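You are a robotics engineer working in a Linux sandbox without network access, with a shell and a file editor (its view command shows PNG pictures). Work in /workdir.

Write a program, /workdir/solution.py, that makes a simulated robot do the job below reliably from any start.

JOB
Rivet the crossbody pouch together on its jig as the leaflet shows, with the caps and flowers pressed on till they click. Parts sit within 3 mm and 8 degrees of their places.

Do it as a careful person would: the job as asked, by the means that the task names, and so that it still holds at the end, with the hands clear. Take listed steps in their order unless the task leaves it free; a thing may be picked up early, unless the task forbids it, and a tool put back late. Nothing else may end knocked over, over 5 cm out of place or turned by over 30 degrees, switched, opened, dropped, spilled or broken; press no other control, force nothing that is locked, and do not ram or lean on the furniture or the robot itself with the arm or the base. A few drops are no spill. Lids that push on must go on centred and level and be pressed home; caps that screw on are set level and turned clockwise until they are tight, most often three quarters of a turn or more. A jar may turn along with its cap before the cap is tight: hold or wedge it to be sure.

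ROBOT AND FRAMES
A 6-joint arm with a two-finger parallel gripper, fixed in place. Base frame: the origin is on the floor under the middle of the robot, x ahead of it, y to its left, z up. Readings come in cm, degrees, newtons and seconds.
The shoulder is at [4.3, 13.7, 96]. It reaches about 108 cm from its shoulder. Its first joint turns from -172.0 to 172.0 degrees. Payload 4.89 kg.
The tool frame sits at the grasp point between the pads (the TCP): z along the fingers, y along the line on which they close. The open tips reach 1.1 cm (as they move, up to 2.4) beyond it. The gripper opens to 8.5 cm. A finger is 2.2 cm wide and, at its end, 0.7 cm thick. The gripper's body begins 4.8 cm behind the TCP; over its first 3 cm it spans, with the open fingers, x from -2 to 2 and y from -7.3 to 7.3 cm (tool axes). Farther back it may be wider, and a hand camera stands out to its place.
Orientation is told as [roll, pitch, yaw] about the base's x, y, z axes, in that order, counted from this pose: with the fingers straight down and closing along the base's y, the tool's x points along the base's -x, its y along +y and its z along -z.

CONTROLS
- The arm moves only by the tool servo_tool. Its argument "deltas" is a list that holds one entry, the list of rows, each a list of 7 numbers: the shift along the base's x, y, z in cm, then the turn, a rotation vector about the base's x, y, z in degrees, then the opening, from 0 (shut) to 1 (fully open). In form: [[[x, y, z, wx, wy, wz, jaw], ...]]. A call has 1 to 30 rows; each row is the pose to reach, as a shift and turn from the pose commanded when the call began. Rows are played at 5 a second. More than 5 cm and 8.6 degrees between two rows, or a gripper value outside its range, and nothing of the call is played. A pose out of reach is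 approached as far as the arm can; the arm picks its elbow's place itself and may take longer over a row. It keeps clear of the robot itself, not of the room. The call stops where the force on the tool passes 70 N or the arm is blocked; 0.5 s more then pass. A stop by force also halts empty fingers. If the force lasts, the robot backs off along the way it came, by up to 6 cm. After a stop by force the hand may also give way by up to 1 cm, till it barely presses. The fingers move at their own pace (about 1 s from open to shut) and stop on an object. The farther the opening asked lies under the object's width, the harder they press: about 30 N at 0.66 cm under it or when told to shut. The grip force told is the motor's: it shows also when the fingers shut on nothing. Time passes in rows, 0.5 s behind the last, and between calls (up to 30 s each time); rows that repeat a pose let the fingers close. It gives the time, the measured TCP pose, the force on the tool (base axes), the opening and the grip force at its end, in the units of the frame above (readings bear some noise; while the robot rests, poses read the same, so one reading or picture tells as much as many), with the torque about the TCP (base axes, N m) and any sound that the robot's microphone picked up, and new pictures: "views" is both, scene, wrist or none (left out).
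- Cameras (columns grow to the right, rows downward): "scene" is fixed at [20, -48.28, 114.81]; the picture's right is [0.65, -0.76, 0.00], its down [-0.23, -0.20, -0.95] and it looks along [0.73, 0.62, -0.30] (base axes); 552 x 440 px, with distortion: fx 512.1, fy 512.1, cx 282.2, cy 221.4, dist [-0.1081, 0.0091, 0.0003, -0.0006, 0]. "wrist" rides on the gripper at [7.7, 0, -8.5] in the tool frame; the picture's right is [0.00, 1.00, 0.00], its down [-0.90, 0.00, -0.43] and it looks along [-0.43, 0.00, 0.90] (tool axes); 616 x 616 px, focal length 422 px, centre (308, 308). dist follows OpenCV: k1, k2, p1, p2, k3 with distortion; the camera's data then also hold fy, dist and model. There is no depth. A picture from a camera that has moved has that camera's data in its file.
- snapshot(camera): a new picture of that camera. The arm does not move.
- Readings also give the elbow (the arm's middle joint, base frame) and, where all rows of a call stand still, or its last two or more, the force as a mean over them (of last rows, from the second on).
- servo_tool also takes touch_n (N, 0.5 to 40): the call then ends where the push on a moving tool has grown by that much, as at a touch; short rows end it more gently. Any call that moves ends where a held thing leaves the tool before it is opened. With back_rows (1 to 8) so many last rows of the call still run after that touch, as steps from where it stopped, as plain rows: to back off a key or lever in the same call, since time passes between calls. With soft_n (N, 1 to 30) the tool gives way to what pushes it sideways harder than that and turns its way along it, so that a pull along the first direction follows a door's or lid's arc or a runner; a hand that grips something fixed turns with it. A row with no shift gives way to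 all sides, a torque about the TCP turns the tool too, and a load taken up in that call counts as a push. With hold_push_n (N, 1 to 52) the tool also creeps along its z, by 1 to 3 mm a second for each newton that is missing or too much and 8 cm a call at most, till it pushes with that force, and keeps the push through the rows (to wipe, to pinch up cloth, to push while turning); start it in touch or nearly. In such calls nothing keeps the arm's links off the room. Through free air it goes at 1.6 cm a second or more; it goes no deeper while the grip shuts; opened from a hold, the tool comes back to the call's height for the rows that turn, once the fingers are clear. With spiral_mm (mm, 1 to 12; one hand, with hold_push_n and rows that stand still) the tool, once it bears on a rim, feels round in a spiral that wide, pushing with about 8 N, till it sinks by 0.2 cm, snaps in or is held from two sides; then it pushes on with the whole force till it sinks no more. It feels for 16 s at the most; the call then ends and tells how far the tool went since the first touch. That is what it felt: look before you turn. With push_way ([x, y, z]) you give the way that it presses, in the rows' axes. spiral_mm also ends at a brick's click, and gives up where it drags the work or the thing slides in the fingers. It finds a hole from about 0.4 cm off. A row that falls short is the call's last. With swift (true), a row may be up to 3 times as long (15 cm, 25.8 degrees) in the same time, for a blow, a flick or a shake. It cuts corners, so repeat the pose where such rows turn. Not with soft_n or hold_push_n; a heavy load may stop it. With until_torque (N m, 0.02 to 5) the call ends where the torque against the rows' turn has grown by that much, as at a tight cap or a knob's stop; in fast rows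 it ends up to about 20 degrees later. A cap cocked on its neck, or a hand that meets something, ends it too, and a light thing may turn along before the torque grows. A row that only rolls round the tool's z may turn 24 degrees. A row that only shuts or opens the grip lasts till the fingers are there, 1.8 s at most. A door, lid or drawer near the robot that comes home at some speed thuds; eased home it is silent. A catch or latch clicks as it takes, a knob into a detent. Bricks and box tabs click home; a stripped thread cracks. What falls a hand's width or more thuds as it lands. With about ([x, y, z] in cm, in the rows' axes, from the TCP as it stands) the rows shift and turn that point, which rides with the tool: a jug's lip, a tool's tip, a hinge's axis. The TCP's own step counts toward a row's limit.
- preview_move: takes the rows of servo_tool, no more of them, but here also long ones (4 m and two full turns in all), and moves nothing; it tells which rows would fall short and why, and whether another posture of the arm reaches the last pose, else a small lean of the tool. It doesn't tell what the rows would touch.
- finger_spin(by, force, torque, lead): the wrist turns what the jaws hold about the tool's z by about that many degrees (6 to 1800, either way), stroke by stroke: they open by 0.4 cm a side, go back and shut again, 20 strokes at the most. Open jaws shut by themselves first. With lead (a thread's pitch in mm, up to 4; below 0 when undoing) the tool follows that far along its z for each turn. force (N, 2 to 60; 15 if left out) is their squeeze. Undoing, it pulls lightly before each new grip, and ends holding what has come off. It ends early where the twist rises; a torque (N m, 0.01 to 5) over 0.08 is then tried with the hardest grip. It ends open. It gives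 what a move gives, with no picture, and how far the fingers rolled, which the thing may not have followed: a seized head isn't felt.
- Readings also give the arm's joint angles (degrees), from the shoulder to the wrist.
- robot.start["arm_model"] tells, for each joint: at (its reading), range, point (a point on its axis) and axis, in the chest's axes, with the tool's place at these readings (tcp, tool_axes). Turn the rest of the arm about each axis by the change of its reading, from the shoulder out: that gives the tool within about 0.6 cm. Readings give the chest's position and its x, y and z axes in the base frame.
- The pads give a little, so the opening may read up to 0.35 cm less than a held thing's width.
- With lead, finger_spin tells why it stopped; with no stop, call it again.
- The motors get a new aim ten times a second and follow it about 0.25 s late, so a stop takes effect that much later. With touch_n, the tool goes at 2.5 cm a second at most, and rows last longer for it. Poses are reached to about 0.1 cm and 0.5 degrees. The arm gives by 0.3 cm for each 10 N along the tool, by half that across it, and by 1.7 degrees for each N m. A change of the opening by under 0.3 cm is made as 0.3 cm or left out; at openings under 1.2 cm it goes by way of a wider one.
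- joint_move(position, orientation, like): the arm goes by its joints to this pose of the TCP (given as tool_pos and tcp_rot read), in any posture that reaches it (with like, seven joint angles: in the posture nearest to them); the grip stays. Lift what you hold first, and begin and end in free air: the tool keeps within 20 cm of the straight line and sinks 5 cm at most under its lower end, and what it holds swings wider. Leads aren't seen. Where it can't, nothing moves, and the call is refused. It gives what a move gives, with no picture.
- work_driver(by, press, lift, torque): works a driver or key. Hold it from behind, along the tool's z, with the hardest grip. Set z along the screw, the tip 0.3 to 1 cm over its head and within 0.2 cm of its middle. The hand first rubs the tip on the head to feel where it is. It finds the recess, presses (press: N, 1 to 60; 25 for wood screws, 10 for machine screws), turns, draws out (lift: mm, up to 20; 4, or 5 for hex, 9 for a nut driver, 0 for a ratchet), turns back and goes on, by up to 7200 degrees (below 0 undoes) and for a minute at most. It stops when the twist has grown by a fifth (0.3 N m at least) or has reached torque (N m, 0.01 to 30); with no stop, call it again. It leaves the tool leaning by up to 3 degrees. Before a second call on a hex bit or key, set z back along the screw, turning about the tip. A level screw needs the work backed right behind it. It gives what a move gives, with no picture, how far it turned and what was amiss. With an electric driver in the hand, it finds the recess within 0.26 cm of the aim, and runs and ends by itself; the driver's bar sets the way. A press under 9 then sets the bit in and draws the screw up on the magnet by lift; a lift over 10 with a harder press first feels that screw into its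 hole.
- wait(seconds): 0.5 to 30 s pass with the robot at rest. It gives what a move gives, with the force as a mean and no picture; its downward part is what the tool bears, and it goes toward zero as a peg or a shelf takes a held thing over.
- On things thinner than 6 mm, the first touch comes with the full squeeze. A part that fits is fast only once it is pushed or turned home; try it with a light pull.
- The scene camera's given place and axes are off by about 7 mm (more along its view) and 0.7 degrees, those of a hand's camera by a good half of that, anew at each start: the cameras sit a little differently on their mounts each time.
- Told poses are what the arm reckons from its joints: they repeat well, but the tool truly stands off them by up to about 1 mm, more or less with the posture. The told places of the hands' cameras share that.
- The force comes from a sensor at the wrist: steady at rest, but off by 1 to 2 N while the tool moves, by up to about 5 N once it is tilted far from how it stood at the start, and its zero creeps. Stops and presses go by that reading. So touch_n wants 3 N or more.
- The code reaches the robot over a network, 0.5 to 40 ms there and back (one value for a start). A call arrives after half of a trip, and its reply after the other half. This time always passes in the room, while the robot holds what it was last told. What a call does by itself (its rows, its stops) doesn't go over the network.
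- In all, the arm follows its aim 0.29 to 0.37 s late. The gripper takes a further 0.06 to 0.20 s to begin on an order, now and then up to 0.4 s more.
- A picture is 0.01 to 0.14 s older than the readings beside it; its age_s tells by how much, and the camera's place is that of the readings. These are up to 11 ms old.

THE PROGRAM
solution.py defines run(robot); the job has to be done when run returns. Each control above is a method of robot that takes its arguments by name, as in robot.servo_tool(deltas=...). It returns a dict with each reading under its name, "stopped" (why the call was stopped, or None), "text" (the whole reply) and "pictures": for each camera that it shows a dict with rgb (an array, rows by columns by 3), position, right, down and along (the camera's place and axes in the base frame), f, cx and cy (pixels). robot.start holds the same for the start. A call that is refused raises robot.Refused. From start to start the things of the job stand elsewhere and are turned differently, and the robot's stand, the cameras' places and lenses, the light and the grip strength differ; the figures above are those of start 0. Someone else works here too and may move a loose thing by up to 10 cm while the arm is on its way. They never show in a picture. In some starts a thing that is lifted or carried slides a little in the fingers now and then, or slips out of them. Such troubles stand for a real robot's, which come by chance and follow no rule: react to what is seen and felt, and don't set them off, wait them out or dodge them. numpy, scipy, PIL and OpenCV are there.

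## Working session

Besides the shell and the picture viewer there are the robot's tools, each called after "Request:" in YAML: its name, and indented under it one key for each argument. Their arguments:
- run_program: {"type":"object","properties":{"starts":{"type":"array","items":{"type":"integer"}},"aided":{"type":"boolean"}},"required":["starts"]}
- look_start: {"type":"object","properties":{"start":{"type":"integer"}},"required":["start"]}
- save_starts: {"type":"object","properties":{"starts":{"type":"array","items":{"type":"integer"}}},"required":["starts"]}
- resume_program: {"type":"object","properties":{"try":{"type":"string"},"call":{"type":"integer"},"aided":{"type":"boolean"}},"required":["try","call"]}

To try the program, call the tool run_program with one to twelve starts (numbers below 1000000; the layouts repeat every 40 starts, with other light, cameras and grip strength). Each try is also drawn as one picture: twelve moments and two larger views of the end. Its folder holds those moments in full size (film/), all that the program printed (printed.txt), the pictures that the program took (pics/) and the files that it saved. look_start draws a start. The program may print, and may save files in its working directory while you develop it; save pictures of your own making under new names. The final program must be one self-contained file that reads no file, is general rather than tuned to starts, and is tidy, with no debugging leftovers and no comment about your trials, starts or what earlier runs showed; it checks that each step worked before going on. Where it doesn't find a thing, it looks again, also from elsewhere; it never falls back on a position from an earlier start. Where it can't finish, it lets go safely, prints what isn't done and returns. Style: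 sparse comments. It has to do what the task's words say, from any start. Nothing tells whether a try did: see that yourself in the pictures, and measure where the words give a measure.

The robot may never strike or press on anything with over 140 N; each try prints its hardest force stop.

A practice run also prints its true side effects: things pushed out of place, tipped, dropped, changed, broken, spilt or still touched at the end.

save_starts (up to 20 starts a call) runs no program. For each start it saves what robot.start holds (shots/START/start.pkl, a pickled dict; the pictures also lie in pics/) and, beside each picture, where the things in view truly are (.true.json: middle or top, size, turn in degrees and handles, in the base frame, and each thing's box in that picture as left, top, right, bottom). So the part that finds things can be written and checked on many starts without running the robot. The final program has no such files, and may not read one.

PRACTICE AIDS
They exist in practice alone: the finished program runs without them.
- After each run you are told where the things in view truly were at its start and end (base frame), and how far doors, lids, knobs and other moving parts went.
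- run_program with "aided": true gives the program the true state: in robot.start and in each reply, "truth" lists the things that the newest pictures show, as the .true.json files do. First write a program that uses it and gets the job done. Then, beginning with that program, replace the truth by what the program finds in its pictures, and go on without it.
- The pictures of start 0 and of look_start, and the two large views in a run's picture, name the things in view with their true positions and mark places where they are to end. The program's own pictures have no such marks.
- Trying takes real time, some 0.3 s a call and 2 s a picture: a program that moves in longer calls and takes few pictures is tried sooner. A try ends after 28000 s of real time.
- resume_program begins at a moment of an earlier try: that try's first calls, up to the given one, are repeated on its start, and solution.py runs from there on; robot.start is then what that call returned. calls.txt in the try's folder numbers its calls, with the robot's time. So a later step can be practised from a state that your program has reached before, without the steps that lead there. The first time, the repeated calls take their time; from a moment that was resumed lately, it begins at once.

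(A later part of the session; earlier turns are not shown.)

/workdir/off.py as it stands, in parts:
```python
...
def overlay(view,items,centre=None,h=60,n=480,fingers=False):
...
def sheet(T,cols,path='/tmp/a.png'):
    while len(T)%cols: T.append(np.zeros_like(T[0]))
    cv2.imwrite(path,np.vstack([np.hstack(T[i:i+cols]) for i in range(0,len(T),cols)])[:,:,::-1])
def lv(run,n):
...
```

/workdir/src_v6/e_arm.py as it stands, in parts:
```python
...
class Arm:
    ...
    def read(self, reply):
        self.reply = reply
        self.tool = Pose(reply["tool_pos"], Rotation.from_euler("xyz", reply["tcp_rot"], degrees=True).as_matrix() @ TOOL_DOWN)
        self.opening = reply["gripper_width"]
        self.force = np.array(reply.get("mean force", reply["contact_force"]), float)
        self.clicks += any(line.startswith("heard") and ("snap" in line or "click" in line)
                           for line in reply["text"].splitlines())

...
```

```bash
cd /workdir && cat src/a_geom.py src/b_shapes.py src/c_vision.py
```

```text
"""Rivets the crossbody pouch together on its jig, in the leaflet's order. Units: cm, degrees, N."""
import collections
import contextlib
import copy
import functools
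import itertools

import cv2
import numpy as np
from scipy.optimize import least_squares
from scipy.spatial.transform import Rotation

UP = np.array([0.0, 0.0, 1.0])
TOOL_DOWN = np.diag([-1.0, 1.0, -1.0])


def turn(vector):
    return Rotation.from_rotvec(np.array(vector, float), degrees=True).as_matrix()


def turn_of(matrix):
    return Rotation.from_matrix(matrix).as_rotvec(degrees=True)


def wrap(angle, period=360.0):
    return (angle + period / 2) % period - period / 2


def heading(vector):
    return float(np.degrees(np.arctan2(vector[1], vector[0])))


def apart(a, b):
    return float(np.hypot(a[0] - b[0], a[1] - b[1]))


def leaning(yaw, lean):
    """Tool axes with the fingertips swung out from straight down by lean, toward yaw."""
    return turn([0, 0, yaw]) @ turn([0, -lean, 0]) @ TOOL_DOWN


class Pose:
    def __init__(self, t=(0, 0, 0), R=None, yaw=0.0):
        self.t = np.array(t, float)
        self.R = turn([0, 0, yaw]) if R is None else R

    def __call__(self, points):
        return np.asarray(points, float) @ self.R.T + self.t

    def __mul__(self, other):
        return Pose(self(other.t), self.R @ other.R)

    def inverse(self):
        return Pose(-self.R.T @ self.t, self.R.T)

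    def shifted(self, by):
        return Pose(self.t + by, self.R)

    def raised(self, by):
        return self.shifted(UP * by)

    def turned(self, R, about):
        return Pose(R @ (self.t - about) + about, R @ self.R)

    @property
    def yaw(self):
        return heading(self.R[:, 0])

    @property
    def slant(self):
        return float(np.degrees(np.arccos(np.clip(self.R[2, 2], -1, 1))))


# Shapes are unions of convex point sets. The jig's x runs from its near sockets to the far ones.

def circle(radius, z, centre=(0, 0), n=24):
    a = np.linspace(0, 2 * np.pi, n, endpoint=False)
    return np.c_[centre[0] + radius * np.cos(a), centre[1] + radius * np.sin(a), np.full(n, z)]


def lathe(profile, centre=(0, 0)):
    return np.vstack([circle(r, z, centre) for r, z in profile])


def box(xs, ys, zs):
    return np.array(list(itertools.product(xs, ys, zs)), float)


def prism(outline, *heights):
    return np.vstack([np.c_[outline[:, :2], np.full(len(outline), z)] for z in heights])


def rounded(x0, x1, half, near, far):
    """Outline of a rectangle whose near and far corners are rounded by these radii."""
    a = np.radians(np.linspace(0, 90, 7))
    side = np.vstack([np.c_[x0 + near * (1 - np.cos(a)), half - near * (1 - np.sin(a))],
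                      np.c_[x1 - far * (1 - np.cos(a)), half - far * (1 - np.sin(a))]])
    return np.vstack([side, side * [1, -1]])


class Edge:
    """An outline across which a colour measure drops. With through, it is seen through a hole."""

    def __init__(self, measure, pieces, cover=(), through=False):
        self.measure, self.pieces, self.cover, self.through = measure, list(pieces), list(cover), through


class Part:
    def __init__(self, name, edges, centre, radius, height):
        self.name, self.edges = name, edges
        self.centre, self.radius, self.height = np.array(centre, float), radius, height
        self.pieces = self.proud = [piece for edge in edges for piece in edge.pieces]
        self.solid = np.vstack([piece for edge in edges for piece in edge.pieces + edge.cover])
        self.holes = np.zeros((1, 3))
        self.middle = self.centre

    def squashed(self, ratio, yaw):
        """The part turned by yaw, and then squashed along y."""
        shape = turn([0, 0, yaw]).T * [1, ratio, 1]
        edges = [Edge(e.measure, [p @ shape for p in e.pieces], [p @ shape for p in e.cover]) for e in self.edges]
        return Part(self.name, edges, self.centre, self.radius, self.height)


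SOCKETS = [np.array([u, v, 0.0]) for u in (13.5, 9.5, 0.0) for v in (4.4, -4.4)]
SOCKET_DEPTH = 0.3
RING_RADIUS = 0.78
SHEET = 0.23
CAP_SEAT = 0.77
MAT_UNDER_JIG = 0.88
TABLE_UNDER_JIG = 1.38
REST_CENTRE = np.array([13.5, 7.6, 0.5])
JIG_SOLIDS = [box((-2.8, 20.2), (-9.9, 9.9), (0,))] + [solid * [1, side, 1] for side in (1, -1) for solid in (
    box((11.8, 15.2), (5.35, 9.85), (0.5,)), box((11.8, 15.2), (5.35, 6.3), (0.85,)))]
MAT_SIZE = (20.35, 28.4)
TRAY_SOLIDS = [box((-11, 11), (-15, 15), (0,))] + [solid * [side, side, 1] for side in (1, -1) for solid in (
    box((10.15, 11), (-15, 15), (0.8,)), box((-11, 11), (14.15, 15), (0.8,)))]

RING = Part("socket ring", [Edge("rust", [circle(0.86, 0, n=36)]), Edge("-rust", [circle(0.72, 0, n=36)])], (0, 0, 0), 0.9, 0)
POST_HEAD = lathe([(0.45, 0.0), (0.605, 0.13), (0.605, 0.24)])
POST_STEM = lathe([(0.247, 0.23), (0.247, 1.45), (0.147, 1.66)])
POST = Part("rivet post", [Edge("yellow", [POST_HEAD, POST_STEM])], (0, 0, 0.8), 0.6, 1.66)
POST_TIP = Part("post's tip", [Edge("yellow", [lathe([(0.247, 1.0), (0.247, 1.45), (0.147, 1.66)])], [circle(0.3, 0.95)])],
                (0, 0, 1.4), 0.25, 1.66)
CAP_BODY = lathe([(0.54, 0.0), (0.58, 0.17), (0.58, 0.75), (0.53, 0.82), (0.33, 0.9), (0.1, 0.95)])
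CAP = Part("rivet cap", [Edge("yellow", [CAP_BODY])], (0, 0, 0.45), 0.6, 0.95)

PETALS = [lathe([(0.535, 0.4), (0.535, 0.81)], c) for c in circle(1.045, 0, n=12)[1::2]]
BUTTON = lathe([(0.58, 0.81), (0.58, 1.1)])
HUB = lathe([(0.72, 0.0), (0.72, 0.4)])
FLOWER_BODY = PETALS + [lathe([(0.95, 0.4), (0.95, 0.81)])]
YELLOW = Part("yellow flower", [Edge("yellow", FLOWER_BODY, [BUTTON, HUB])], (0, 0, 0.7), 1.55, 1.17)
PINK = Part("pink flower", [Edge("pink", FLOWER_BODY, [BUTTON, HUB])], (0, 0, 0.7), 1.55, 1.17)
OVERTURNED = Pose((0, 0, 1.17), turn([180, 0, 0]))
STUDS = {YELLOW: np.array([4.7, -1.9, SHEET]), PINK: np.array([2.9, 1.6, SHEET])}
STUD_HEIGHT = 0.55
FACING = 0.06

# A tab's x runs from its hole to its ring.
TAB_STRAP = prism(rounded(-0.83, 3.3, 0.89, 0.2, 0.0), 0, SHEET)
TAB_FOLD = np.vstack([box((2.85 - half, 2.85 + half), (-0.89, 0.89), (z,))
                      for half, z in ((0.48, 0.0), (0.48, 0.7), (0.39, 0.91), (0.18, 1.0))])
RING_PATH = np.array([(2.85, 1.25, 0.5)] + [(3.48 + 1.27 * np.sin(a), 1.25 * np.cos(a), 0.5)
                                           for a in np.linspace(0, np.pi, 9)] + [(2.85, -1.25, 0.5)])
RING_WIRE = 0.185 * np.vstack([circle(np.cos(a), np.sin(a), n=8) for a in np.radians([-75, -35, 0, 35, 75])])
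TAB_RING = [np.vstack([a + RING_WIRE, b + RING_WIRE])
            for a, b in zip(RING_PATH, np.roll(RING_PATH, -1, axis=0))]
TAB_HOLE = [circle(0.35, 0), circle(0.35, SHEET)]
TAB = Part("strap tab", [Edge("-light", [TAB_STRAP, TAB_FOLD], TAB_RING[:-1]),
                         Edge("yellow", TAB_RING[:-1], [TAB_FOLD, TAB_RING[-1]]),
                         Edge("light", TAB_HOLE, through=True)], (2.05, 0, 0.3), 3.0, 1.05)


def panel(name, length, knob, corner):
    holes = [s for s in SOCKETS if s[0] < length]
    knob_body = lathe([(0.75, SHEET), (0.79, 0.45), (0.79, 1.16), (0.65, 1.34)], (knob, 0))
    bores = [[circle(0.34, 0, h), circle(0.34, SHEET, h)] for h in holes]
    face = prism(rounded(0.11, length - 1.01, 4.19, 0.0, max(corner - 1.0, 0.0)), SHEET)
    rim = prism(rounded(-0.9, length, 5.2, 0.8, corner), 0, SHEET)
    edges = [Edge("white", [face], [knob_body] + [b[1] for b in bores]), Edge("-light", [rim], [knob_body]),
             Edge("tan", [knob_body])] + [Edge("light", b, [face], through=True) for b in bores]
    part = Part(name, edges, (knob, 0, 0.7), 0.8, 1.33)
    part.length, part.holes, part.proud, part.middle = length, np.array(holes), [knob_body], face.mean(axis=0)
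    return part


BACK = panel("back panel", 18.3, 16.3, 4.05)
TALL = panel("tall pocket", 14.5, 12.1, 0.0)
SHORT = panel("short pocket", 10.5, 8.1, 0.0)
PANELS = [BACK, TALL, SHORT]
POCKET_FACE = Part("pocket's face", SHORT.edges[:1], SHORT.middle, 0, 0)
FAMILIES = (PANELS, [PINK], [YELLOW], [POST, CAP, TAB])


def family_of(part):
    return next(family for family in FAMILIES if part in family)


FULL_OPENING = 8.5
PAD_HALF = 1.1


def tip_reach(opening):
    """How far the fingertips stand beyond the tool's centre point."""
    return float(np.sqrt(5.7 ** 2 - (opening / 2 - 0.65) ** 2) - 3.3)


def finger_shapes(opening):
    y, z = opening / 2, tip_reach(opening)
    pad = box((-PAD_HALF, PAD_HALF), (y, y + 0.65), (z - 3.8, z))
    back = np.vstack([box((-0.8, 0.8), (y + 0.3, y + 1.35), (z - 0.55,)),
                      box((-0.8, 0.8), (y + 0.3, y + 1.7), (z - 3.8,))])
    links = np.vstack([box((-1.3, 1.3), (y + 0.1, y + 1.6), (z - 3.8,)), box((-0.8, 0.8), (y + 3.4,), (z - 3.8,)),
                       box((-2.0, 2.0), (0.3, 7.3), (-6.5,))])
    return [piece * [1, side, 1] for piece in (pad, back, links) for side in (1, -1)]


@functools.lru_cache(None)
def finger_points(opening):
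    """Points spread over the edges and faces of the fingers."""
    shares = np.linspace(0, 1, 9)[:, None]
    return np.vstack([a + shares * (b - a) for piece in finger_shapes(opening) for a, b in itertools.combinations(piece, 2)])


class Relief:
    """A height map of the bench round the jig."""

    def __init__(self, jig, solids):
        self.corner = jig.t[:2] - (40, 80)
        heights = np.full((1600, 800), jig.t[2] - TABLE_UNDER_JIG, np.float32)
        for solid in sorted(solids + [jig(s) for s in JIG_SOLIDS], key=lambda s: s[:, 2].max()):
            cv2.fillConvexPoly(heights, cv2.convexHull(self.cells(solid)), float(solid[:, 2].max()))
        self.heights = cv2.dilate(heights, np.ones((3, 3)))

    def cells(self, points):
        return np.int32(np.clip(np.round((points[..., :2] - self.corner) * 10), 0, (799, 1599)))

    def __call__(self, points):
        cells = self.cells(points)
        return self.heights[cells[..., 1], cells[..., 0]]

    def clearance(self, tool, *openings):
        points = tool(np.vstack([finger_points(opening) for opening in openings]))
        return float(np.min(points[:, 2] - self(points)))


class View:
    """A wrist picture, with the camera placed from the tool's pose and the mount."""

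    def __init__(self, picture, tool, mount, opening, balance):
        self.picture, self.tool, self.opening = picture, tool, opening
        self.camera = tool * mount
        self.focal = np.array([picture["f"], picture.get("fy", picture["f"])], float)
        self.middle = np.array([picture["cx"], picture["cy"]], float) - 0.5
        rgb = np.asarray(picture["rgb"], np.float32)
        if picture.get("dist") is not None:
            K = np.array([[self.focal[0], 0, self.middle[0]], [0, self.focal[1], self.middle[1]], [0, 0, 1]])
            rgb = cv2.undistort(rgb, K, np.array(picture["dist"], float))
        self.rgb = cv2.GaussianBlur(rgb, (0, 0), 0.7) * np.float32(balance)
        self.measures = {}

    def local(self, points):
        return (np.asarray(points, float) - self.camera.t) @ self.camera.R

    def project(self, points):
        q = self.local(points)
        return q[..., :2] / np.maximum(q[..., 2:], 0.3) * self.focal + self.middle

    def rays(self, pixels):
        flat = (np.asarray(pixels, float) - self.middle) / self.focal
        return np.concatenate([flat, np.ones_like(flat[..., :1])], axis=-1) @ self.camera.R.T

    def on_plane(self, pixels, z):
        rays = self.rays(pixels)
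        return self.camera.t + rays * (z - self.camera.t[2]) / np.minimum(rays[..., 2:], -0.02)

    def scale(self, point):
        return self.focal[0] / max(self.local(point)[2], 1.0)

    def draw(self, pieces, pose):
        mask = np.zeros(self.rgb.shape[:2], np.uint8)
        for piece in pieces:
            hull = cv2.convexHull(np.int32(self.project(pose(piece)) * 16))
            cv2.fillConvexPoly(mask, hull, 1, shift=4)
        return mask

    def free(self):
        hidden = cv2.dilate(self.draw(finger_shapes(self.opening), self.tool), np.ones((5, 5), np.uint8))
        hidden[:2] = hidden[-2:] = hidden[:, :2] = hidden[:, -2:] = 1
        return np.float32(1 - hidden)

    def without(self, things):
        """The same view with these placed parts blanked out."""
        other = copy.copy(self)
        for part, pose in things:
            other.free = other.free * (1 - cv2.dilate(self.draw(part.proud, pose), np.ones((7, 7), np.uint8)))
        return other

    def brass(self):
        """Where the view is more golden than the ground round about."""
        behind = cv2.morphologyEx(cv2.GaussianBlur(self["gold"], (0, 0), 2.0), cv2.MORPH_OPEN, np.ones((75, 75)))
        return self["gold"] > 0.21 + 0.55 * behind

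    def navy(self):
        return np.float32((self["blue"] > 0.0) & (self["light"] < 0.68))

    def __getitem__(self, name):
        if name.startswith("-"):
            return -self[name[1:]]
        if name not in self.measures:
            r, g, b = cv2.split(self.rgb)
            self.measures[name] = np.float32({
                "gold": lambda: (np.minimum(r, g) - b) / (np.minimum(r, g) + b + 20),
                "yellow": lambda: (np.minimum(r, g) - b) / 150,
                "rust": lambda: (r - g) / 150,
                "pink": lambda: (r + b - 2 * g) / 150,
                "tan": lambda: (r - b) / 200,
                "brown": lambda: (r - b) / (r + b + 20),
                "red": lambda: (r - np.maximum(g, b)) / (r + 20),
                "green": lambda: (g - r) / (g + r + 20),
                "blue": lambda: (b - g) / (b + g + 20),
                "magenta": lambda: (r + b - 2 * g) / (r + g + b + 30),
                "white": lambda: np.minimum(np.minimum(r, g), b) / 255,
                "light": lambda: np.sqrt(g / 255),
            }[name]())
        return self.measures[name]

    @staticmethod
    def sample(image, pixels):
        pixels = np.float32(pixels)
        grid = pixels.reshape(-1, pixels.shape[-2] if pixels.ndim > 2 else 1, 2)
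        if not grid.size:
            return np.zeros(pixels.shape[:-1], np.float32)
        return cv2.remap(image, grid, None, cv2.INTER_LINEAR).reshape(pixels.shape[:-1])

    def blobs(self, mask, z, least, most):
        """Connected regions with an area between least and most (cm2), as pixel arrays."""
        count, labels, stats, centres = cv2.connectedComponentsWithStats(np.uint8(mask & (self.free > 0)))
        for i in np.flatnonzero(stats[1:, 4] >= 8) + 1:
            spot = self.on_plane(centres[i], z)
            if least <= stats[i, 4] / self.scale(spot) ** 2 <= most and apart(spot, self.camera.t) < 60:
                x, y, w, h = stats[i, :4]
                yield np.argwhere(labels[y:y + h, x:x + w] == i)[:, ::-1] + [x, y]


def hull_of(view, pose, piece):
    """Corners (in the piece's frame and in pixels) and outward normals of a piece's silhouette."""
    pixels = view.project(pose(piece))
    order = cv2.convexHull(np.float32(pixels), returnPoints=False)[:, 0]
    corners = pixels[order]
    sides = np.roll(corners, -1, axis=0) - corners
    lengths = np.maximum(np.linalg.norm(sides, axis=1), 1e-6)
    normals = sides[:, ::-1] * [1, -1] / lengths[:, None]
    normals *= np.sign(np.sum(normals * (corners - corners.mean(0))))
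    return piece[order], corners, normals, lengths


def outline(view, pose, edge):
    """Visible points of an edge, in the part's frame, with their outward normals in the picture."""
    hulls = [hull_of(view, pose, piece) for piece in edge.pieces + edge.cover]
    points, normals = [np.zeros((0, 3))], [np.zeros((0, 2))]
    for k, (corners, _, outward, lengths) in enumerate(hulls[:len(edge.pieces)]):
        ends = np.cumsum(np.minimum(lengths, 900))
        along = np.arange(0.5, ends[-1], max(1.5, ends[-1] / 500))
        side = np.searchsorted(ends, along)
        share = ((ends[side] - along) / np.minimum(lengths, 900)[side])[:, None]
        spots = corners[side] * share + np.roll(corners, -1, axis=0)[side] * (1 - share)
        pixels = view.project(pose(spots))
        keep = (view.sample(view.free, pixels) > 0.99) & (view.local(pose(spots))[:, 2] > 1.5)
        for j, (_, others, facing, _) in enumerate(hulls):
            if j != k:
                outside = (pixels @ facing.T - np.sum(others * facing, axis=1)).max(axis=1)
                if j >= len(edge.pieces):
                    keep &= outside > 1.5
                else:
                    keep &= outside < 0.1 if edge.through else outside > 0.2
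        points.append(spots[keep])
        normals.append(outward[side][keep])
    return np.vstack(points), np.vstack(normals)


def find_drops(view, measure, pixels, normals, reach):
    """Offset along each normal at which the measure drops most, and by how much."""
    steps = np.arange(-reach - 1.5, reach + 1.51, 0.5)
    profile = view.sample(view[measure], pixels[:, None] + steps[:, None] * normals[:, None])
    drop, steps = profile[:, :-4] - profile[:, 4:], steps[2:-2]
    best = np.argmax(drop[:, 1:-1] * np.exp(-0.4 * (steps[1:-1] / reach) ** 2), axis=1) + 1
    before, at, after = (drop[np.arange(len(best)), best + k] for k in (-1, 0, 1))
    bend = np.maximum(2 * at - before - after, 1e-4)
    return steps[best] + 0.5 * np.clip(0.5 * (after - before) / bend, -1, 1), at


class Fit:
    """A part's pose, with the share of each of its edges that was found there, and how snugly."""

    def __init__(self, part, pose, shares, counts, snug):
        self.part, self.pose, self.shares, self.counts, self.snug = part, pose, shares, counts, snug
        self.share = shares[0]
        self.place = pose(part.middle)
        self.examined = False


FLAT = (0.5, 0.5, 0.01, 0.02, 0.02, 8.0)
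ROUND = (0.5, 0.5, 0.01, 0.02, 0.02, 0.02)
FREE = (0.6, 0.6, 0.5, 10.0, 10.0, 10.0)


def fit(views, part, guess, spread, reach=0.5, axes=None):
    """Refines a pose on the part's edges. spread is the doubt in it: shifts and turns along axes."""
    views, edges = views if isinstance(views, list) else [views], part.edges
    axes = np.kron(np.eye(2), np.eye(3) if axes is None else axes)
    prior = np.zeros((6 + len(edges),) * 2)
    prior[:6, :6] = axes @ np.diag(1 / np.square(spread)) @ axes.T
    prior[6:, 6:] = np.eye(len(edges)) / 0.3 ** 2
    pose, bias = guess, np.zeros(len(edges))
    widest = float(np.clip(reach * views[0].scale(guess(part.centre)), 3, 30))
    for width in [widest, widest, *np.geomspace(widest, 2.0, 4)[1:]]:
        pivot = pose(part.centre)
        rows, gaps, groups, seen = [], [], [], []
        for view, (k, edge) in itertools.product(views, enumerate(edges)):
            points, normals = outline(view, pose, edge)
            world = pose(points)
            gap, drop = find_drops(view, edge.measure, view.project(world), normals, round(2 * width) / 2)
            q, n = view.local(world), normals * view.focal
            pull = np.c_[n, -np.sum(n * q[:, :2], axis=1) / q[:, 2]] / q[:, 2:] @ view.camera.R.T
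            rows.append(np.c_[pull, np.radians(np.cross(world - pivot, pull)), np.tile(np.eye(len(edges))[k], (len(q), 1))])
            gaps.append(gap - bias[k])
            groups.append(np.full(len(q), k))
            seen.append(np.clip((drop - 0.02) / 0.05, 0, 1))
        rows, gaps, groups, seen = np.vstack(rows), *map(np.concatenate, (gaps, groups, seen))
        off = np.r_[pivot - guess(part.centre), turn_of(pose.R @ guess.R.T), bias]
        step = np.zeros(len(off))
        for soft in np.geomspace(width / 1.5, max(width / 5, 0.5), 5):
            weight = seen / (1 + ((gaps - rows @ step) / soft) ** 2) ** 2
            step = np.linalg.solve(rows.T @ (rows * weight[:, None]) + prior, rows.T @ (weight * gaps) - prior @ off)
        pose, bias = pose.turned(turn(step[3:6]), pivot).shifted(step[:3]), bias + step[6:]
    gaps = np.where(seen > 0.4, np.abs(gaps - rows @ step), 9)
    counts = np.bincount(groups, minlength=len(edges))
    shares = np.bincount(groups, gaps < 1, len(edges)) / np.maximum(counts, 1)
    return Fit(part, pose, shares, counts, np.exp(-2 * gaps ** 2).sum() / max(len(gaps), 1))


def find_rings(view, z):
    """Pixels of the middles of the whole red socket rings in a view."""
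    r, g, b = cv2.split(view.rgb)
    strength = np.clip(r - np.maximum(g, b) - 8, 0, None)
    mask = cv2.dilate(np.uint8((view["red"] > 0.13) & (view["gold"] < 0.13) & (view["magenta"] > 0.1)), np.ones((3, 3)))
    found = []
    for pixels in view.blobs(mask > 0, z, 0.15, 3.0):
        spots, weight = view.on_plane(pixels, z)[:, :2], strength[pixels[:, 1], pixels[:, 0]] + 1e-3
        root = np.sqrt(weight)
        *centre, rest = np.linalg.lstsq(np.c_[2 * spots, np.ones(len(spots))] * root[:, None],
                                        np.sum(spots ** 2, axis=1) * root, rcond=None)[0]
        radius = np.sqrt(max(rest + np.dot(centre, centre), 0))
        away = spots - centre
        scatter = np.sqrt(np.average((np.linalg.norm(away, axis=1) - radius) ** 2, weights=weight))
        sectors = np.histogram(np.arctan2(away[:, 1], away[:, 0]), 12, (-np.pi, np.pi))[0]
        if abs(radius / RING_RADIUS - 1) < 0.25 and scatter < 0.12 and np.count_nonzero(sectors) >= 11:
            found.append(view.project([*centre, z]))
    return found
```

```bash
cd /workdir && cat src/e_arm.py off.py x6.py build.py dev_tail.py ed.py
```

```text
class Unfinished(Exception):
    """The job cannot go on."""


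class Trouble(Exception):
    """Something went amiss that another attempt may put right."""


class Arm:
    """Moves the tool through poses and keeps the newest readings."""

    def __init__(self, robot):
        self.robot, self.clicks, self.held_width = robot, 0, None
        self.read(robot.start)
        self.aim, self.jaw = self.tool, min(self.opening, FULL_OPENING)
        model = robot.start["arm_model"]
        points = np.array(model["point"]) + robot.start["chest position"]
        across, tool_z = np.array(model["axis"][1]), self.tool.R[:, 2]

        def gap(a, b):
            return np.linalg.norm(np.cross(a - b, across))

        self.base = points[0]
        self.stretch = gap(points[3], points[1]) + gap(points[4], points[3])
        self.hand = np.dot(self.tool.t - points[5], tool_z)
        wrist = self.tool.t - self.hand * tool_z
        self.side, self.crank = np.dot(wrist - self.base, across), gap(wrist, points[4])

    def read(self, reply):
        self.reply = reply
        self.tool = Pose(reply["tool_pos"], Rotation.from_euler("xyz", reply["tcp_rot"], degrees=True).as_matrix() @ TOOL_DOWN)
        self.opening = reply["gripper_width"]
        self.force = np.array(reply.get("mean force", reply["contact_force"]), float)
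        self.clicks += any(line.startswith("heard") and ("snap" in line or "click" in line)
                           for line in reply["text"].splitlines())

    def bearing(self, pose):
        """Direction of the arm's plane with the tool at a pose."""
        wrist = pose.t - self.hand * pose.R[:, 2] - self.base
        return heading(wrist) - np.degrees(np.arcsin(np.clip(self.side / np.hypot(*wrist[:2]), -1, 1)))

    def slack(self, pose):
        """How much farther the arm could stretch with the tool at a pose."""
        across = turn([0, 0, self.bearing(pose)])[:, 1]
        crank = np.cross(pose.R[:, 2], across)
        end = pose.t - self.hand * pose.R[:, 2] - self.crank * crank / np.linalg.norm(crank) - self.side * across
        return self.stretch - np.linalg.norm(end - self.base)

    def wrist_turn(self, pose):
        return wrap(heading(pose.R[:, 1]) - 90 - self.bearing(pose))

    def reaches(self, pose, slack=0.4):
        return self.slack(pose) > slack and abs(self.wrist_turn(pose)) < 171

    def drawn_in(self, pose, slack):
        while self.slack(pose) < slack:
            pose = pose.shifted(turn([0, 0, self.bearing(pose)]) @ [-0.1, 0, 0])
        return pose

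    def between(self, a, b, step):
        """Poses from a to b, turning the way round that the wrist allows."""
        swing = self.wrist_turn(b) + self.bearing(b) - self.wrist_turn(a) - self.bearing(a)
        rest = turn_of(turn([0, 0, -swing]) @ b.R @ a.R.T)
        count = int(np.ceil(max(np.linalg.norm(b.t - a.t) / step, (abs(swing) + np.linalg.norm(rest)) / 7.5, 1e-3)))
        return [self.drawn_in(Pose(a.t + (b.t - a.t) * s, turn([0, 0, swing * s]) @ turn(rest * s) @ a.R), 0.05)
                for s in np.arange(1, count + 1) / count]

    def play(self, poses, opening=None, look=False, **options):
        """Plays poses as rows. Returns whether the last one was reached without a stop."""
        self.jaw = self.jaw if opening is None else opening
        for first in range(0, len(poses), 28):
            rows = np.round([[*(p.t - self.aim.t), *turn_of(p.R @ self.aim.R.T), self.jaw / FULL_OPENING]
                             for p in poses[first:first + 28]], 2)
            views = "wrist" if look and first + 28 >= len(poses) else "none"
            self.read(self.robot.servo_tool(deltas=[rows.tolist()], views=views, **options))
            log_call(self, None)  #DEV
            stopped = self.reply["stopped"] or "out of reach" in self.reply["text"]
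            self.aim = self.tool if stopped else Pose(self.aim.t + rows[-1, :3], turn(rows[-1, 3:6]) @ self.aim.R)
            if self.held_width and self.opening < self.held_width - 0.3:
                self.held_width = None
                raise Trouble("the part left the fingers")
            if stopped:
                return False
        return True

    def move(self, *way, step=4.0, **options):
        poses = []
        for pose in way:
            poses += self.between(poses[-1] if poses else self.aim, pose, step)
        reached = self.play(poses + poses[-1:], **options)
        if reached and np.linalg.norm(self.tool.t - self.aim.t) < 0.15:
            drift = turn(0.25 * turn_of(self.tool.R @ self.aim.R.T))
            self.aim = Pose(self.aim.t + 0.25 * (self.tool.t - self.aim.t), drift @ self.aim.R)
        return reached

    def settle(self, pose, points, within):
        """Comes to a pose afresh until these points, which ride with the tool, read as in place."""
        for attempt in range(7):
            miss = self.tool(points) - pose(points)
            if np.hypot(miss[:, 0], miss[:, 1]).max() < within * (1 + attempt / 8) and np.abs(miss[:, 2]).max() < 0.2:
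                return
            aside = pose.shifted(turn([0, 0, 100 * attempt]) @ [0.2, 0.15, 0.1])
            if np.ptp(miss, axis=0).max() > within / 2:
                aside = aside.turned(turn([0, 0, 1.5 * (-1) ** attempt]), aside.t)
            self.move(aside, aside, pose, step=1.0)

    def grip(self, opening):
        self.held_width = None
        self.play([self.aim] * 3, opening)


import pickle,glob,sys
OFFLINE=True
src=''.join(open(f).read() for f in sorted(glob.glob('/workdir/src/**.py')))
exec(src+open('/workdir/dev_tail.py').read())
np.set_printoptions(precision=3,suppress=True,linewidth=170)
def load(p): return pickle.load(open(p,'rb'))
def axes_of(pc):
    u,_,v=np.linalg.svd(np.c_[pc['right'],pc['down'],pc['along']]); return u@v
M0=np.c_[[0,1,0],[-.9028,0,-.4305],[-.4305,0,.9028]]; u,_,v=np.linalg.svd(M0); M0=u@v
def tool_of(pc): return Pose(pc['tool_pos'],axes_of(pc)@M0.T)
def mount_of(x): return Pose(np.array([7.7,0,-8.5])+x[:3],M0@turn(x[3:6]))
def overlay(view,items,centre=None,h=60,n=480,fingers=False):
    uv=view.middle if centre is None else view.project(centre); k=n/(2*h)
    M=np.array([[-k,0,n/2+k*uv[0]],[0,-k,n/2+k*uv[1]]])
    im=cv2.warpAffine(np.uint8(np.clip(view.picture['rgb'],0,255)),M,(n,n),flags=cv2.INTER_CUBIC)
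    for edges,pose in items:
        for e in edges:
            P,N=outline(view,pose,e)
            for q in view.project(pose(P))@M[:,:2].T+M[:,2]: cv2.circle(im,(int(q[0]*8),int(q[1]*8)),5,(255,0,255) if e.measure!='magenta' else (0,255,255),-1,cv2.LINE_AA,3)
    if fingers:
        for p in finger_shapes(view.opening):
            q=hull_of(view,view.tool,p)[1]@M[:,:2].T+M[:,2]; cv2.polylines(im,[np.int32(q*8)],True,(0,255,0),1,cv2.LINE_AA,3)
    return im
def sheet(T,cols,path='/tmp/a.png'):
    while len(T)%cols: T.append(np.zeros_like(T[0]))
    cv2.imwrite(path,np.vstack([np.hstack(T[i:i+cols]) for i in range(0,len(T),cols)])[:,:,::-1])
def lv(run,n):
    d=load(glob.glob(f'/workdir/runs/{run}*/v{n:03d}.pkl'.replace('/*/','/'))[0] if glob.glob(f'/workdir/runs/{run}*/v{n:03d}.pkl'.replace('/*/','/')) else glob.glob(f'/workdir/runs/{run}*/**/v{n:03d}.pkl',recursive=True)[0])
    pic=dict(d['pic']); pic['rgb']=cv2.imdecode(d['png'],cv2.IMREAD_UNCHANGED)
    v=View(pic,Pose(*d['tool']),Pose(*d['mount']),d['opening'],d['balance'])
    j=Job.__new__(Job); j.jig=d['jig'] and Pose(*d['jig']); P={p.name:p for p in (POST,CAP,TAB,YELLOW,PINK,BACK,TALL,SHORT)}
    j.loose=[]; j.barred=[]; j.tried=collections.Counter(); j.awkward=[]; j.trays={}; j.mount=Pose(*d['mount']); j.steps=list(leaflet(j.jig)) if j.jig else []
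    for s_ in j.steps[:len(d['seated'])]: s_.done=True
    if 'state' in d: j.__dict__.update(_rich(d['state']))
    v.job=j
    return v
def whole(v,items=(),n=616): return overlay(v,items,None,308,n)

# practice only: let parts fall on their way, to test the recovery
_P = dict(post=0.75, panel=0.3, tab=0.3, cap=0.6, flower=0.3)
_seen, _rng, _carry, _play = set(), [], Job.carry, Arm.play
def _c(self, step, height):
    if not _rng: _rng.append(np.random.default_rng(int(abs(self.jig.t.sum()) * 1e6) % 2 ** 31))
    kind = "panel" if step.part in PANELS else "flower" if step.part in STUDS else step.part.name.split()[1]
    if step.name not in _seen and _rng[0].random() < _P[kind]:
        self.arm.fall = (_rng[0].uniform(0.15, 1.0), step.name, self)
    _seen.add(step.name)
    return _carry(self, step, height)
def _p(self, poses, opening=None, look=False, **options):
    fall, self.fall = getattr(self, "fall", None), None
    if not fall: return _play(self, poses, opening, look, **options)
    poses = poses[:22]; k = max(1, int(fall[0] * (len(poses) - 3)))
    poses = (poses + poses[-1:] * 4)[:k + 3]; wide = self.held_width + (1.2 if "flower" in fall[1] else 0.6)
    poses += poses[-1:] * 3
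    rows = np.round([[*(p.t - self.aim.t), *turn_of(p.R @ self.aim.R.T), wide / FULL_OPENING * (k <= i < k + 4)] for i, p in enumerate(poses)], 2)
    self.read(self.robot.servo_tool(deltas=[rows.tolist()], views="none")); self.aim = self.tool
    print("FALL", fall[1], fall[2].jig.inverse()(poses[k].t), self.opening)
    return _play(self, [self.aim] * 2) and _play(self, poses[-1:], opening, look, **options)
Job.carry, Arm.play = _c, _p
import glob,sys,base64
src=''.join(open(f).read() for f in sorted(glob.glob('/workdir/src/*.py')))
if 'final' in sys.argv:
    src=''.join(l for l in src.splitlines(True) if '#DEV' not in l).replace(" if 'RESUME' not in globals() else resume_job(robot)","")
else:
    src+=open('/workdir/dev_tail.py').read()
    for a in sys.argv[1:]:
        if ':' in a:
            r,c=a.split(':'); f=glob.glob(f'/workdir/runs/{r}*/state{int(c):03d}.pkl')[0]
            src+='RESUME = %r\n'%base64.b64encode(open(f,'rb').read())
        else: src+=open(a).read()
compile(src,'s','exec'); open('/workdir/solution.py','w').write(src)


import pickle as _pk, os as _os
np.set_printoptions(precision=2, suppress=True, linewidth=200)
_n = [0]
import builtins as _bi
def print(*a, **k):
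    if _os.path.exists("/workdir/src") and "OFFLINE" in globals(): return _bi.print(*a, **k)
    with open("log.txt", "a") as f: _bi.print(*a, file=f)
    if str(a[0]).startswith(("Not done", "Done", "NO ")): _bi.print(*a)
_calls = [0]
def log_view(job, view):
    _n[0] += 1
    pic = {k: v for k, v in view.picture.items() if k != "rgb"}
    ok, png = cv2.imencode(".png", np.asarray(view.picture["rgb"]))
    _pk.dump(dict(pic=pic, png=png, tool=(view.tool.t, view.tool.R), mount=(job.mount.t, job.mount.R), opening=view.opening,
                  balance=job.balance, jig=job.jig and (job.jig.t, job.jig.R), seated=[(p.name, q.t, q.R) for p, q in job.seated],
                  state=_flat({k: v for k, v in vars(job).items() if k != "arm"})), open(f"v{_n[0]:03d}.pkl", "wb"))
def log_call(arm, pose):
    r = arm.reply
    extra = [l for l in r["text"].split("\n") if not l.startswith(("time", "tool_pos", "tcp_rot", "contact_f", "mean f", "moment", "gripper_w", "grasp_f", "joint a", "elbow", "joints allow", "chest", "pictures"))]
    if extra:
        print("   !", r["time"], [e[:110] for e in extra], arm.force)
def log_fit(tag, f, ref):
    print(f"{tag} v{_n[0]} {f.part.name}", f.pose.t, "d", f.pose(f.part.centre) - ref(f.part.centre), turn_of(f.pose.R @ ref.R.T), f.shares[:3], f.counts[:3])


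import base64 as _b64, io as _io
_KEEP = {p.name: p for p in (POST, CAP, TAB, YELLOW, PINK, BACK, TALL, SHORT, RING, POST_TIP, POCKET_FACE)}
def _flat(o):
    if isinstance(o, Part): return ("@part", o.name)
    if isinstance(o, (Pose, Fit)) or type(o).__name__ in ("Arm", "Step", "Grip"): return ("@obj", type(o).__name__, {k: _flat(v) for k, v in vars(o).items() if k not in ("robot", "reply")})
    if isinstance(o, View): return None
    if isinstance(o, dict): return ("@dict", [(_flat(k), _flat(v)) for k, v in o.items()])
    if isinstance(o, (list, tuple)): return ("@" + type(o).__name__, [_flat(v) for v in o])
    return o
def _rich(o):
    if not isinstance(o, tuple): return o
    if o[0] == "@part": return _KEEP[o[1]]
    if o[0] == "@obj":
        c = globals()[o[1]]; x = c.__new__(c); x.__dict__.update({k: _rich(v) for k, v in o[2].items()}); return x
    if o[0] == "@dict": return {_rich(k): _rich(v) for k, v in o[1]}
    return (list if o[0] == "@list" else tuple)(_rich(v) for v in o[1])
class _Counting:
    def __init__(self, robot): self._r = robot
    def __getattr__(self, k):
        f = getattr(self._r, k)
        if k in ("start", "Refused"): return f
        def g(**kw):
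            _calls[0] += 1
            return f(**kw)
        return g
def log_state(job):
    _pk.dump(dict(state=_flat(vars(job)), calls=_calls[0], n=_n[0]), open(f"state{_calls[0]:03d}.pkl", "wb"))
    print(f"== step {len(job.seated)} call {_calls[0]} t {job.arm.reply['time']}")
def resume_job(robot):
    d = _pk.loads(_b64.b64decode(RESUME)); job = Job.__new__(Job); job.__dict__.update(_rich(d["state"]))
    Job.locate_jig = lambda self: None; job.arm.robot = robot; job.arm.read(robot.start); _calls[0] = d["calls"]; _n[0] = d["n"]
    return job
_run = run
def run(robot):
    _run(_Counting(robot))
_rj = resume_job
def resume_job(robot):
    job = _rj(robot); job.__dict__.setdefault("awkward", []); job.tried = collections.Counter(); done = [s.done for s in job.steps]; job.steps = list(leaflet(job.jig))
    for s, d in zip(job.steps, done): s.done = d
    return job
def sub(p,a,b):
    s=open(p).read(); assert s.count(a)==1,(p,a,s.count(a)); open(p,'w').write(s.replace(a,b))
def cut(p,a,b,new):
    s=open(p).read(); i=s.index(a); j=s.index(b,i) if b else len(s); open(p,'w').write(s[:i]+new+s[j:])
A,B,C,D,E_,F,G=['/workdir/src/'+n for n in ('a_geom.py','b_shapes.py','c_vision.py','d_find.py','e_arm.py','f_look.py','g_job.py')]
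```

```bash
cd /workdir && for s in 128 130 131 132 134; do echo "=== $s"; grep -n -m1 "will not go in" runs/037_start$s/log.txt; L=$(grep -n -m1 "will not go in" runs/037_start$s/log.txt | cut -d: -f1); sed -n "$((L-36)),$((L+1))p" runs/037_start$s/log.txt | grep -v "  probe" | cut -c1-230; done
```

```text
=== 128
282:TROUBLE cap 4 the cap 4 will not go in v107 [ 9.4  -4.52  4.42] 1.22
  push 1.1 [-0.03  0.01 -0.21] [-2.  -0.1 17.3]
== step 14 call 250 t 590.1
plan rivet cap 0.9 18.0 0 0 0.13
close v100 rivet cap [78.55 -4.92 75.58] d [ 0.03 -0.06  0.  ] [ 0.  0. -0.] [1.] [77]
plan rivet cap 0.9 18.0 0 0 0.13
grip rivet cap 1.22 23.2 [-0.01  0.07 -0.03] [-0.62  0.82  1.15] 96.9
FALL cap 4 [  2.99 -16.43   5.05] 0.0
TROUBLE cap 4 the part left the fingers v100 [  2.98 -11.48   5.05] 0.0
note v101 [('rca', 3.2, -19.7)] odd []
note v102 [] odd [('back panel', 3.4, -0.4), ('back panel', 3.4, -0.4), ('back panel', 3.4, -0.4)]
EXAMINED v105 rivet post [  3.16 -19.69  -0.43] [('rivet cap', array([  3.09, -19.81,  -0.76]), 0, 0, 2.66)]
== step 14 call 262 t 619.5
plan rivet cap 0.9 18.0 0 0 0.25
close v106 rivet cap [78.52 -3.34 75.7 ] d [ 0.01 -0.01  0.  ] [-0. -0.  0.] [1.] [77]
plan rivet cap 0.9 18.0 0 0 0.25
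grip rivet cap 1.22 22.8 [ 0.02 -0.   -0.01] [-0.74  1.26  0.95] 97.2
hand v107 rivet cap [84.87 12.1  78.56] d [ 0.   -0.01  0.01] [-0.   -0.09 -0.01] [0.96] [51]
  twist -0.010417398260642585 0.7455431365407508
mark v107 post's tip [84.81 12.12 76.16] d [-0.02 -0.01 -0.  ] [ 0.  0. -0.] [1.] [20]
TROUBLE cap 4 the cap 4 will not go in v107 [ 9.4  -4.52  4.42] 1.22
note v108 [('rca', -4.3, -18.3)] odd []
=== 130
340:TROUBLE cap 3 the cap 3 will not go in v155 [9.49 4.19 4.47] 1.16
   ! 874.7 ['heard: snap'] [-1.   0.3 14.1]
  push 1.1 [-0.02 -0.03 -0.17] [-1.   0.3 14.1]
== step 13 call 350 t 879.5
plan rivet cap 0.9 18.0 0 0 0.13
close v149 rivet cap [ 92.26 -13.72  75.46] d [-0.09  0.04  0.  ] [ 0. -0.  0.] [1.] [81]
plan rivet cap 0.9 18.0 0 0 0.13
grip rivet cap 1.19 36.1 [-0.04  0.02  0.02] [ 0.22 -0.46  0.59] 64.5
FALL cap 3 [ 7.68 -4.53  5.05] 0.0
TROUBLE cap 3 the part left the fingers v149 [ 8.49 -0.05  5.05] 0.0
note v150 [('rca', 8.0, -7.4)] odd [('back panel', 3.4, -0.0), ('back panel', 3.4, -0.0), ('back panel', 3.4, -0.0)]
EXAMINED v153 rivet post [ 7.96 -7.39  0.45] [('rivet cap', array([ 7.85, -7.3 ,  0.15]), 0, 0, 2.59)]
== step 13 call 361 t 906.1
plan rivet cap 0.9 18.0 0 0 0.21
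close v154 rivet cap [93.13 -0.95 76.49] d [ 0.  0. -0.] [ 0. -0. -0.] [0.99] [81]
plan rivet cap 0.9 18.0 0 0 0.21
grip rivet cap 1.19 36.1 [ 0.02 -0.01 -0.  ] [-0.19  0.21  0.4 ] 65.0
hand v155 rivet cap [94.77 10.74 78.4 ] d [-0.04 -0.03  0.01] [-0.01 -0.19  0.01] [1.] [54]
  twist 0.005141942380248565 0.8706172517727481
mark v155 post's tip [94.79 10.72 76.04] d [-0.02 -0.03 -0.  ] [ 0.  0. -0.] [1.] [20]
TROUBLE cap 3 the cap 3 will not go in v155 [9.49 4.19 4.47] 1.16
note v156 [('rca', -4.3, 21.0)] odd []
=== 131
259:TROUBLE cap 2 the cap 2 will not go in v107 [13.42 -4.64  4.5 ] 1.2
plan rivet cap 0.9 18.0 0 60 0.03
close v99 rivet cap [83.61  4.97 75.53] d [ 0.05 -0.08  0.  ] [-0. -0.  0.] [1.] [80]
plan rivet cap 0.9 18.0 0 30 0.03
grip rivet cap 1.15 23.9 [ 0.    0.02 -0.05] [-0.1   1.11  1.84] 85.1
FALL cap 2 [  3.11 -10.5    5.05] 0.0
TROUBLE cap 2 the part left the fingers v99 [ 5.12 -8.08  5.06] 0.0
note v100 [('rca', 5.3, -12.0)] odd []
note v101 [] odd [('back panel', 3.4, -0.2), ('back panel', 3.4, -0.2), ('back panel', 3.3, 0.6), ('rivet post', 13.8, 11.8)]
EXAMINED v104 rivet post [  5.28 -12.02  -0.93] [('rivet cap', array([  5.18, -12.16,  -1.23]), 0, 0, 2.54)]
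after v105 strap tab [93.85 25.82 76.86] d [ 0.03 -0.05  0.  ] [0.55 0.1  0.73] [0.61 0.98 0.48] [151 106  27]
after v105 strap tab [93.94 17.02 76.87] d [ 0.09 -0.04  0.02] [-0.52  0.71 -0.76] [0.55 0.85 0.04] [150 106  26]
== step 12 call 256 t 616.6
plan rivet cap 0.9 18.0 0 90 0.28
close v106 rivet cap [85.54  9.31 75.18] d [0.01 0.03 0.  ] [-0.  0.  0.] [0.72] [79]
plan rivet cap 0.9 18.0 0 90 0.28
grip rivet cap 1.2 23.8 [0.03 0.01 0.01] [0.29 1.03 1.84] 65.5
hand v107 rivet cap [93.79 17.   78.43] d [-0.03 -0.01 -0.  ] [-0.01  0.02 -0.02] [0.81] [54]
  twist -0.015717886806669412 0.7082138726034358
mark v107 post's tip [93.8  17.03 76.11] d [-0.03 -0.03 -0.  ] [-0.  0.  0.] [1.] [15]
TROUBLE cap 2 the cap 2 will not go in v107 [13.42 -4.64  4.5 ] 1.2
note v108 [('rca', -4.1, -17.3)] odd []
=== 132
309:TROUBLE cap 1 the cap 1 will not go in v143 [13.42  4.23  4.43] 1.2
plan rivet cap 0.9 18.0 0 120 0.03
close v135 rivet cap [87.07 -0.52 75.54] d [-0.09 -0.01  0.  ] [ 0. -0. -0.] [1.] [77]
plan rivet cap 0.9 18.0 0 60 0.03
grip rivet cap 1.12 41.0 [-0.05  0.02  0.02] [-0.26  0.03 -0.19] 71.0
FALL cap 1 [  6.83 -10.02   5.05] 0.0
TROUBLE cap 1 the part left the fingers v135 [ 7.91 -6.78  5.04] 0.0
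note v136 [('rca', 4.3, -12.8)] odd []
note v137 [] odd [('back panel', 3.4, -0.2), ('back panel', 7.0, 6.8), ('back panel', 3.4, -0.2), ('back panel', 3.4, 1.8), ('rivet post', 13.7, 11.7)]
EXAMINED v140 rivet post [  4.34 -12.81  -0.93] [('rivet cap', array([  4.1 , -12.89,  -1.28]), 0, 0, 2.52)]
after v141 strap tab [93.83 20.92 76.87] d [ 0.03  0.01 -0.  ] [ 0.38 -0.88  0.24] [0.55 0.98 0.07] [152 104  27]
after v141 strap tab [93.74 12.04 76.86] d [-0.02 -0.06 -0.01] [-0.3  -0.1  -0.67] [0.58 0.98 0.04] [151 108  26]
== step 11 call 325 t 847.4
plan rivet cap 0.9 18.0 0 90 0.23
close v142 rivet cap [84.26  3.69 75.14] d [-0.02  0.02 -0.  ] [-0.  0.  0.] [0.68] [77]
plan rivet cap 0.9 18.0 0 90 0.23
grip rivet cap 1.16 40.7 [ 0.03 -0.01  0.01] [-0.73  0.13 -0.07] 68.8
hand v143 rivet cap [93.73 20.91 78.51] d [-0.03  0.01 -0.  ] [ 0.01 -0.04 -0.01] [0.91] [46]
  twist -0.010153665186436456 0.7911111896073457
mark v143 post's tip [93.72 20.95 76.12] d [-0.06  0.05 -0.  ] [-0.  0. -0.] [1.] [16]
TROUBLE cap 1 the cap 1 will not go in v143 [13.42  4.23  4.43] 1.2
note v144 [('rca', -6.0, 19.7)] odd []
=== 134
350:TROUBLE cap 6 the cap 6 will not go in v147 [-0.11 -4.59  4.33] 1.12
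  push 1.1 [-0.02 -0.02 -0.36] [ 0.6 -0.2 13.4]
== step 16 call 347 t 808.8
plan rivet cap 0.9 18.0 0 0 0.13
close v140 rivet cap [82.65 -8.22 75.53] d [-0.04  0.06  0.  ] [0. 0. 0.] [1.] [81]
plan rivet cap 0.9 18.0 0 0 0.13
grip rivet cap 1.2 28.3 [0.   0.02 0.07] [ 0.93 -0.36 -0.08] 88.3
FALL cap 6 [  7.34 -18.04   5.05] 0.0
TROUBLE cap 6 the part left the fingers v140 [  7.34 -13.5    5.08] 0.0
note v141 [('rca', 7.6, -22.1)] odd []
note v142 [] odd [('back panel', 4.1, -2.2), ('back panel', 4.1, -2.2), ('back panel', 4.1, -2.2)]
EXAMINED v145 rivet post [  7.56 -22.1   -0.43] [('rivet cap', array([  7.37, -22.08,  -0.71]), 0, 0, 2.71)]
== step 16 call 359 t 837.6
plan rivet cap 0.9 18.0 0 0 0.3
close v146 rivet cap [82.51 -5.46 75.7 ] d [-0.03  0.01  0.  ] [-0. -0.  0.] [1.] [80]
plan rivet cap 0.9 18.0 0 0 0.3
grip rivet cap 1.2 28.1 [-0.05  0.02  0.  ] [ 0.62 -0.32 -0.08] 89.1
hand v147 rivet cap [75.19 12.22 78.44] d [-0.05 -0.02  0.  ] [ 0.01  0.01 -0.02] [0.9] [52]
  twist -0.01712552215755636 0.8385027230612838
mark v147 post's tip [75.28 12.18 76.11] d [ 0.04 -0.05  0.  ] [-0. -0.  0.] [1.] [14]
TROUBLE cap 6 the cap 6 will not go in v147 [-0.11 -4.59  4.33] 1.12
note v148 [('rca', -3.6, -17.3)] odd []
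```

```bash
cd /workdir && rm -f /tmp/a.png && cat > t2.py <<'E'
exec(open('off.py').read())
T=[]
for s,ns,good,pos in ((128,(103,104,106),100,None),(130,(151,152,154),149,None),(131,(102,103,106),99,None),(132,(138,139,142),135,None),(134,(143,144,146),140,None)):
    L=open(f'runs/037_start{s}/log.txt').read().split('\n')
    def at(n):
        l=[x for x in L if x.startswith(f'close v{n} ')][0]
        return np.array([float(x) for x in l.split('[')[1].split(']')[0].split()])
    p=at(ns[-1])
    for n in ns:
        v=lv(f'037_start{s}',n); T.append(overlay(v,[],p+[0,0,.45],30,260))
    v=lv(f'037_start{s}',good); T.append(overlay(v,[],at(good)+[0,0,.45],30,260))
sheet(T,4)
E
python t2.py
```

```text
(no output)
```

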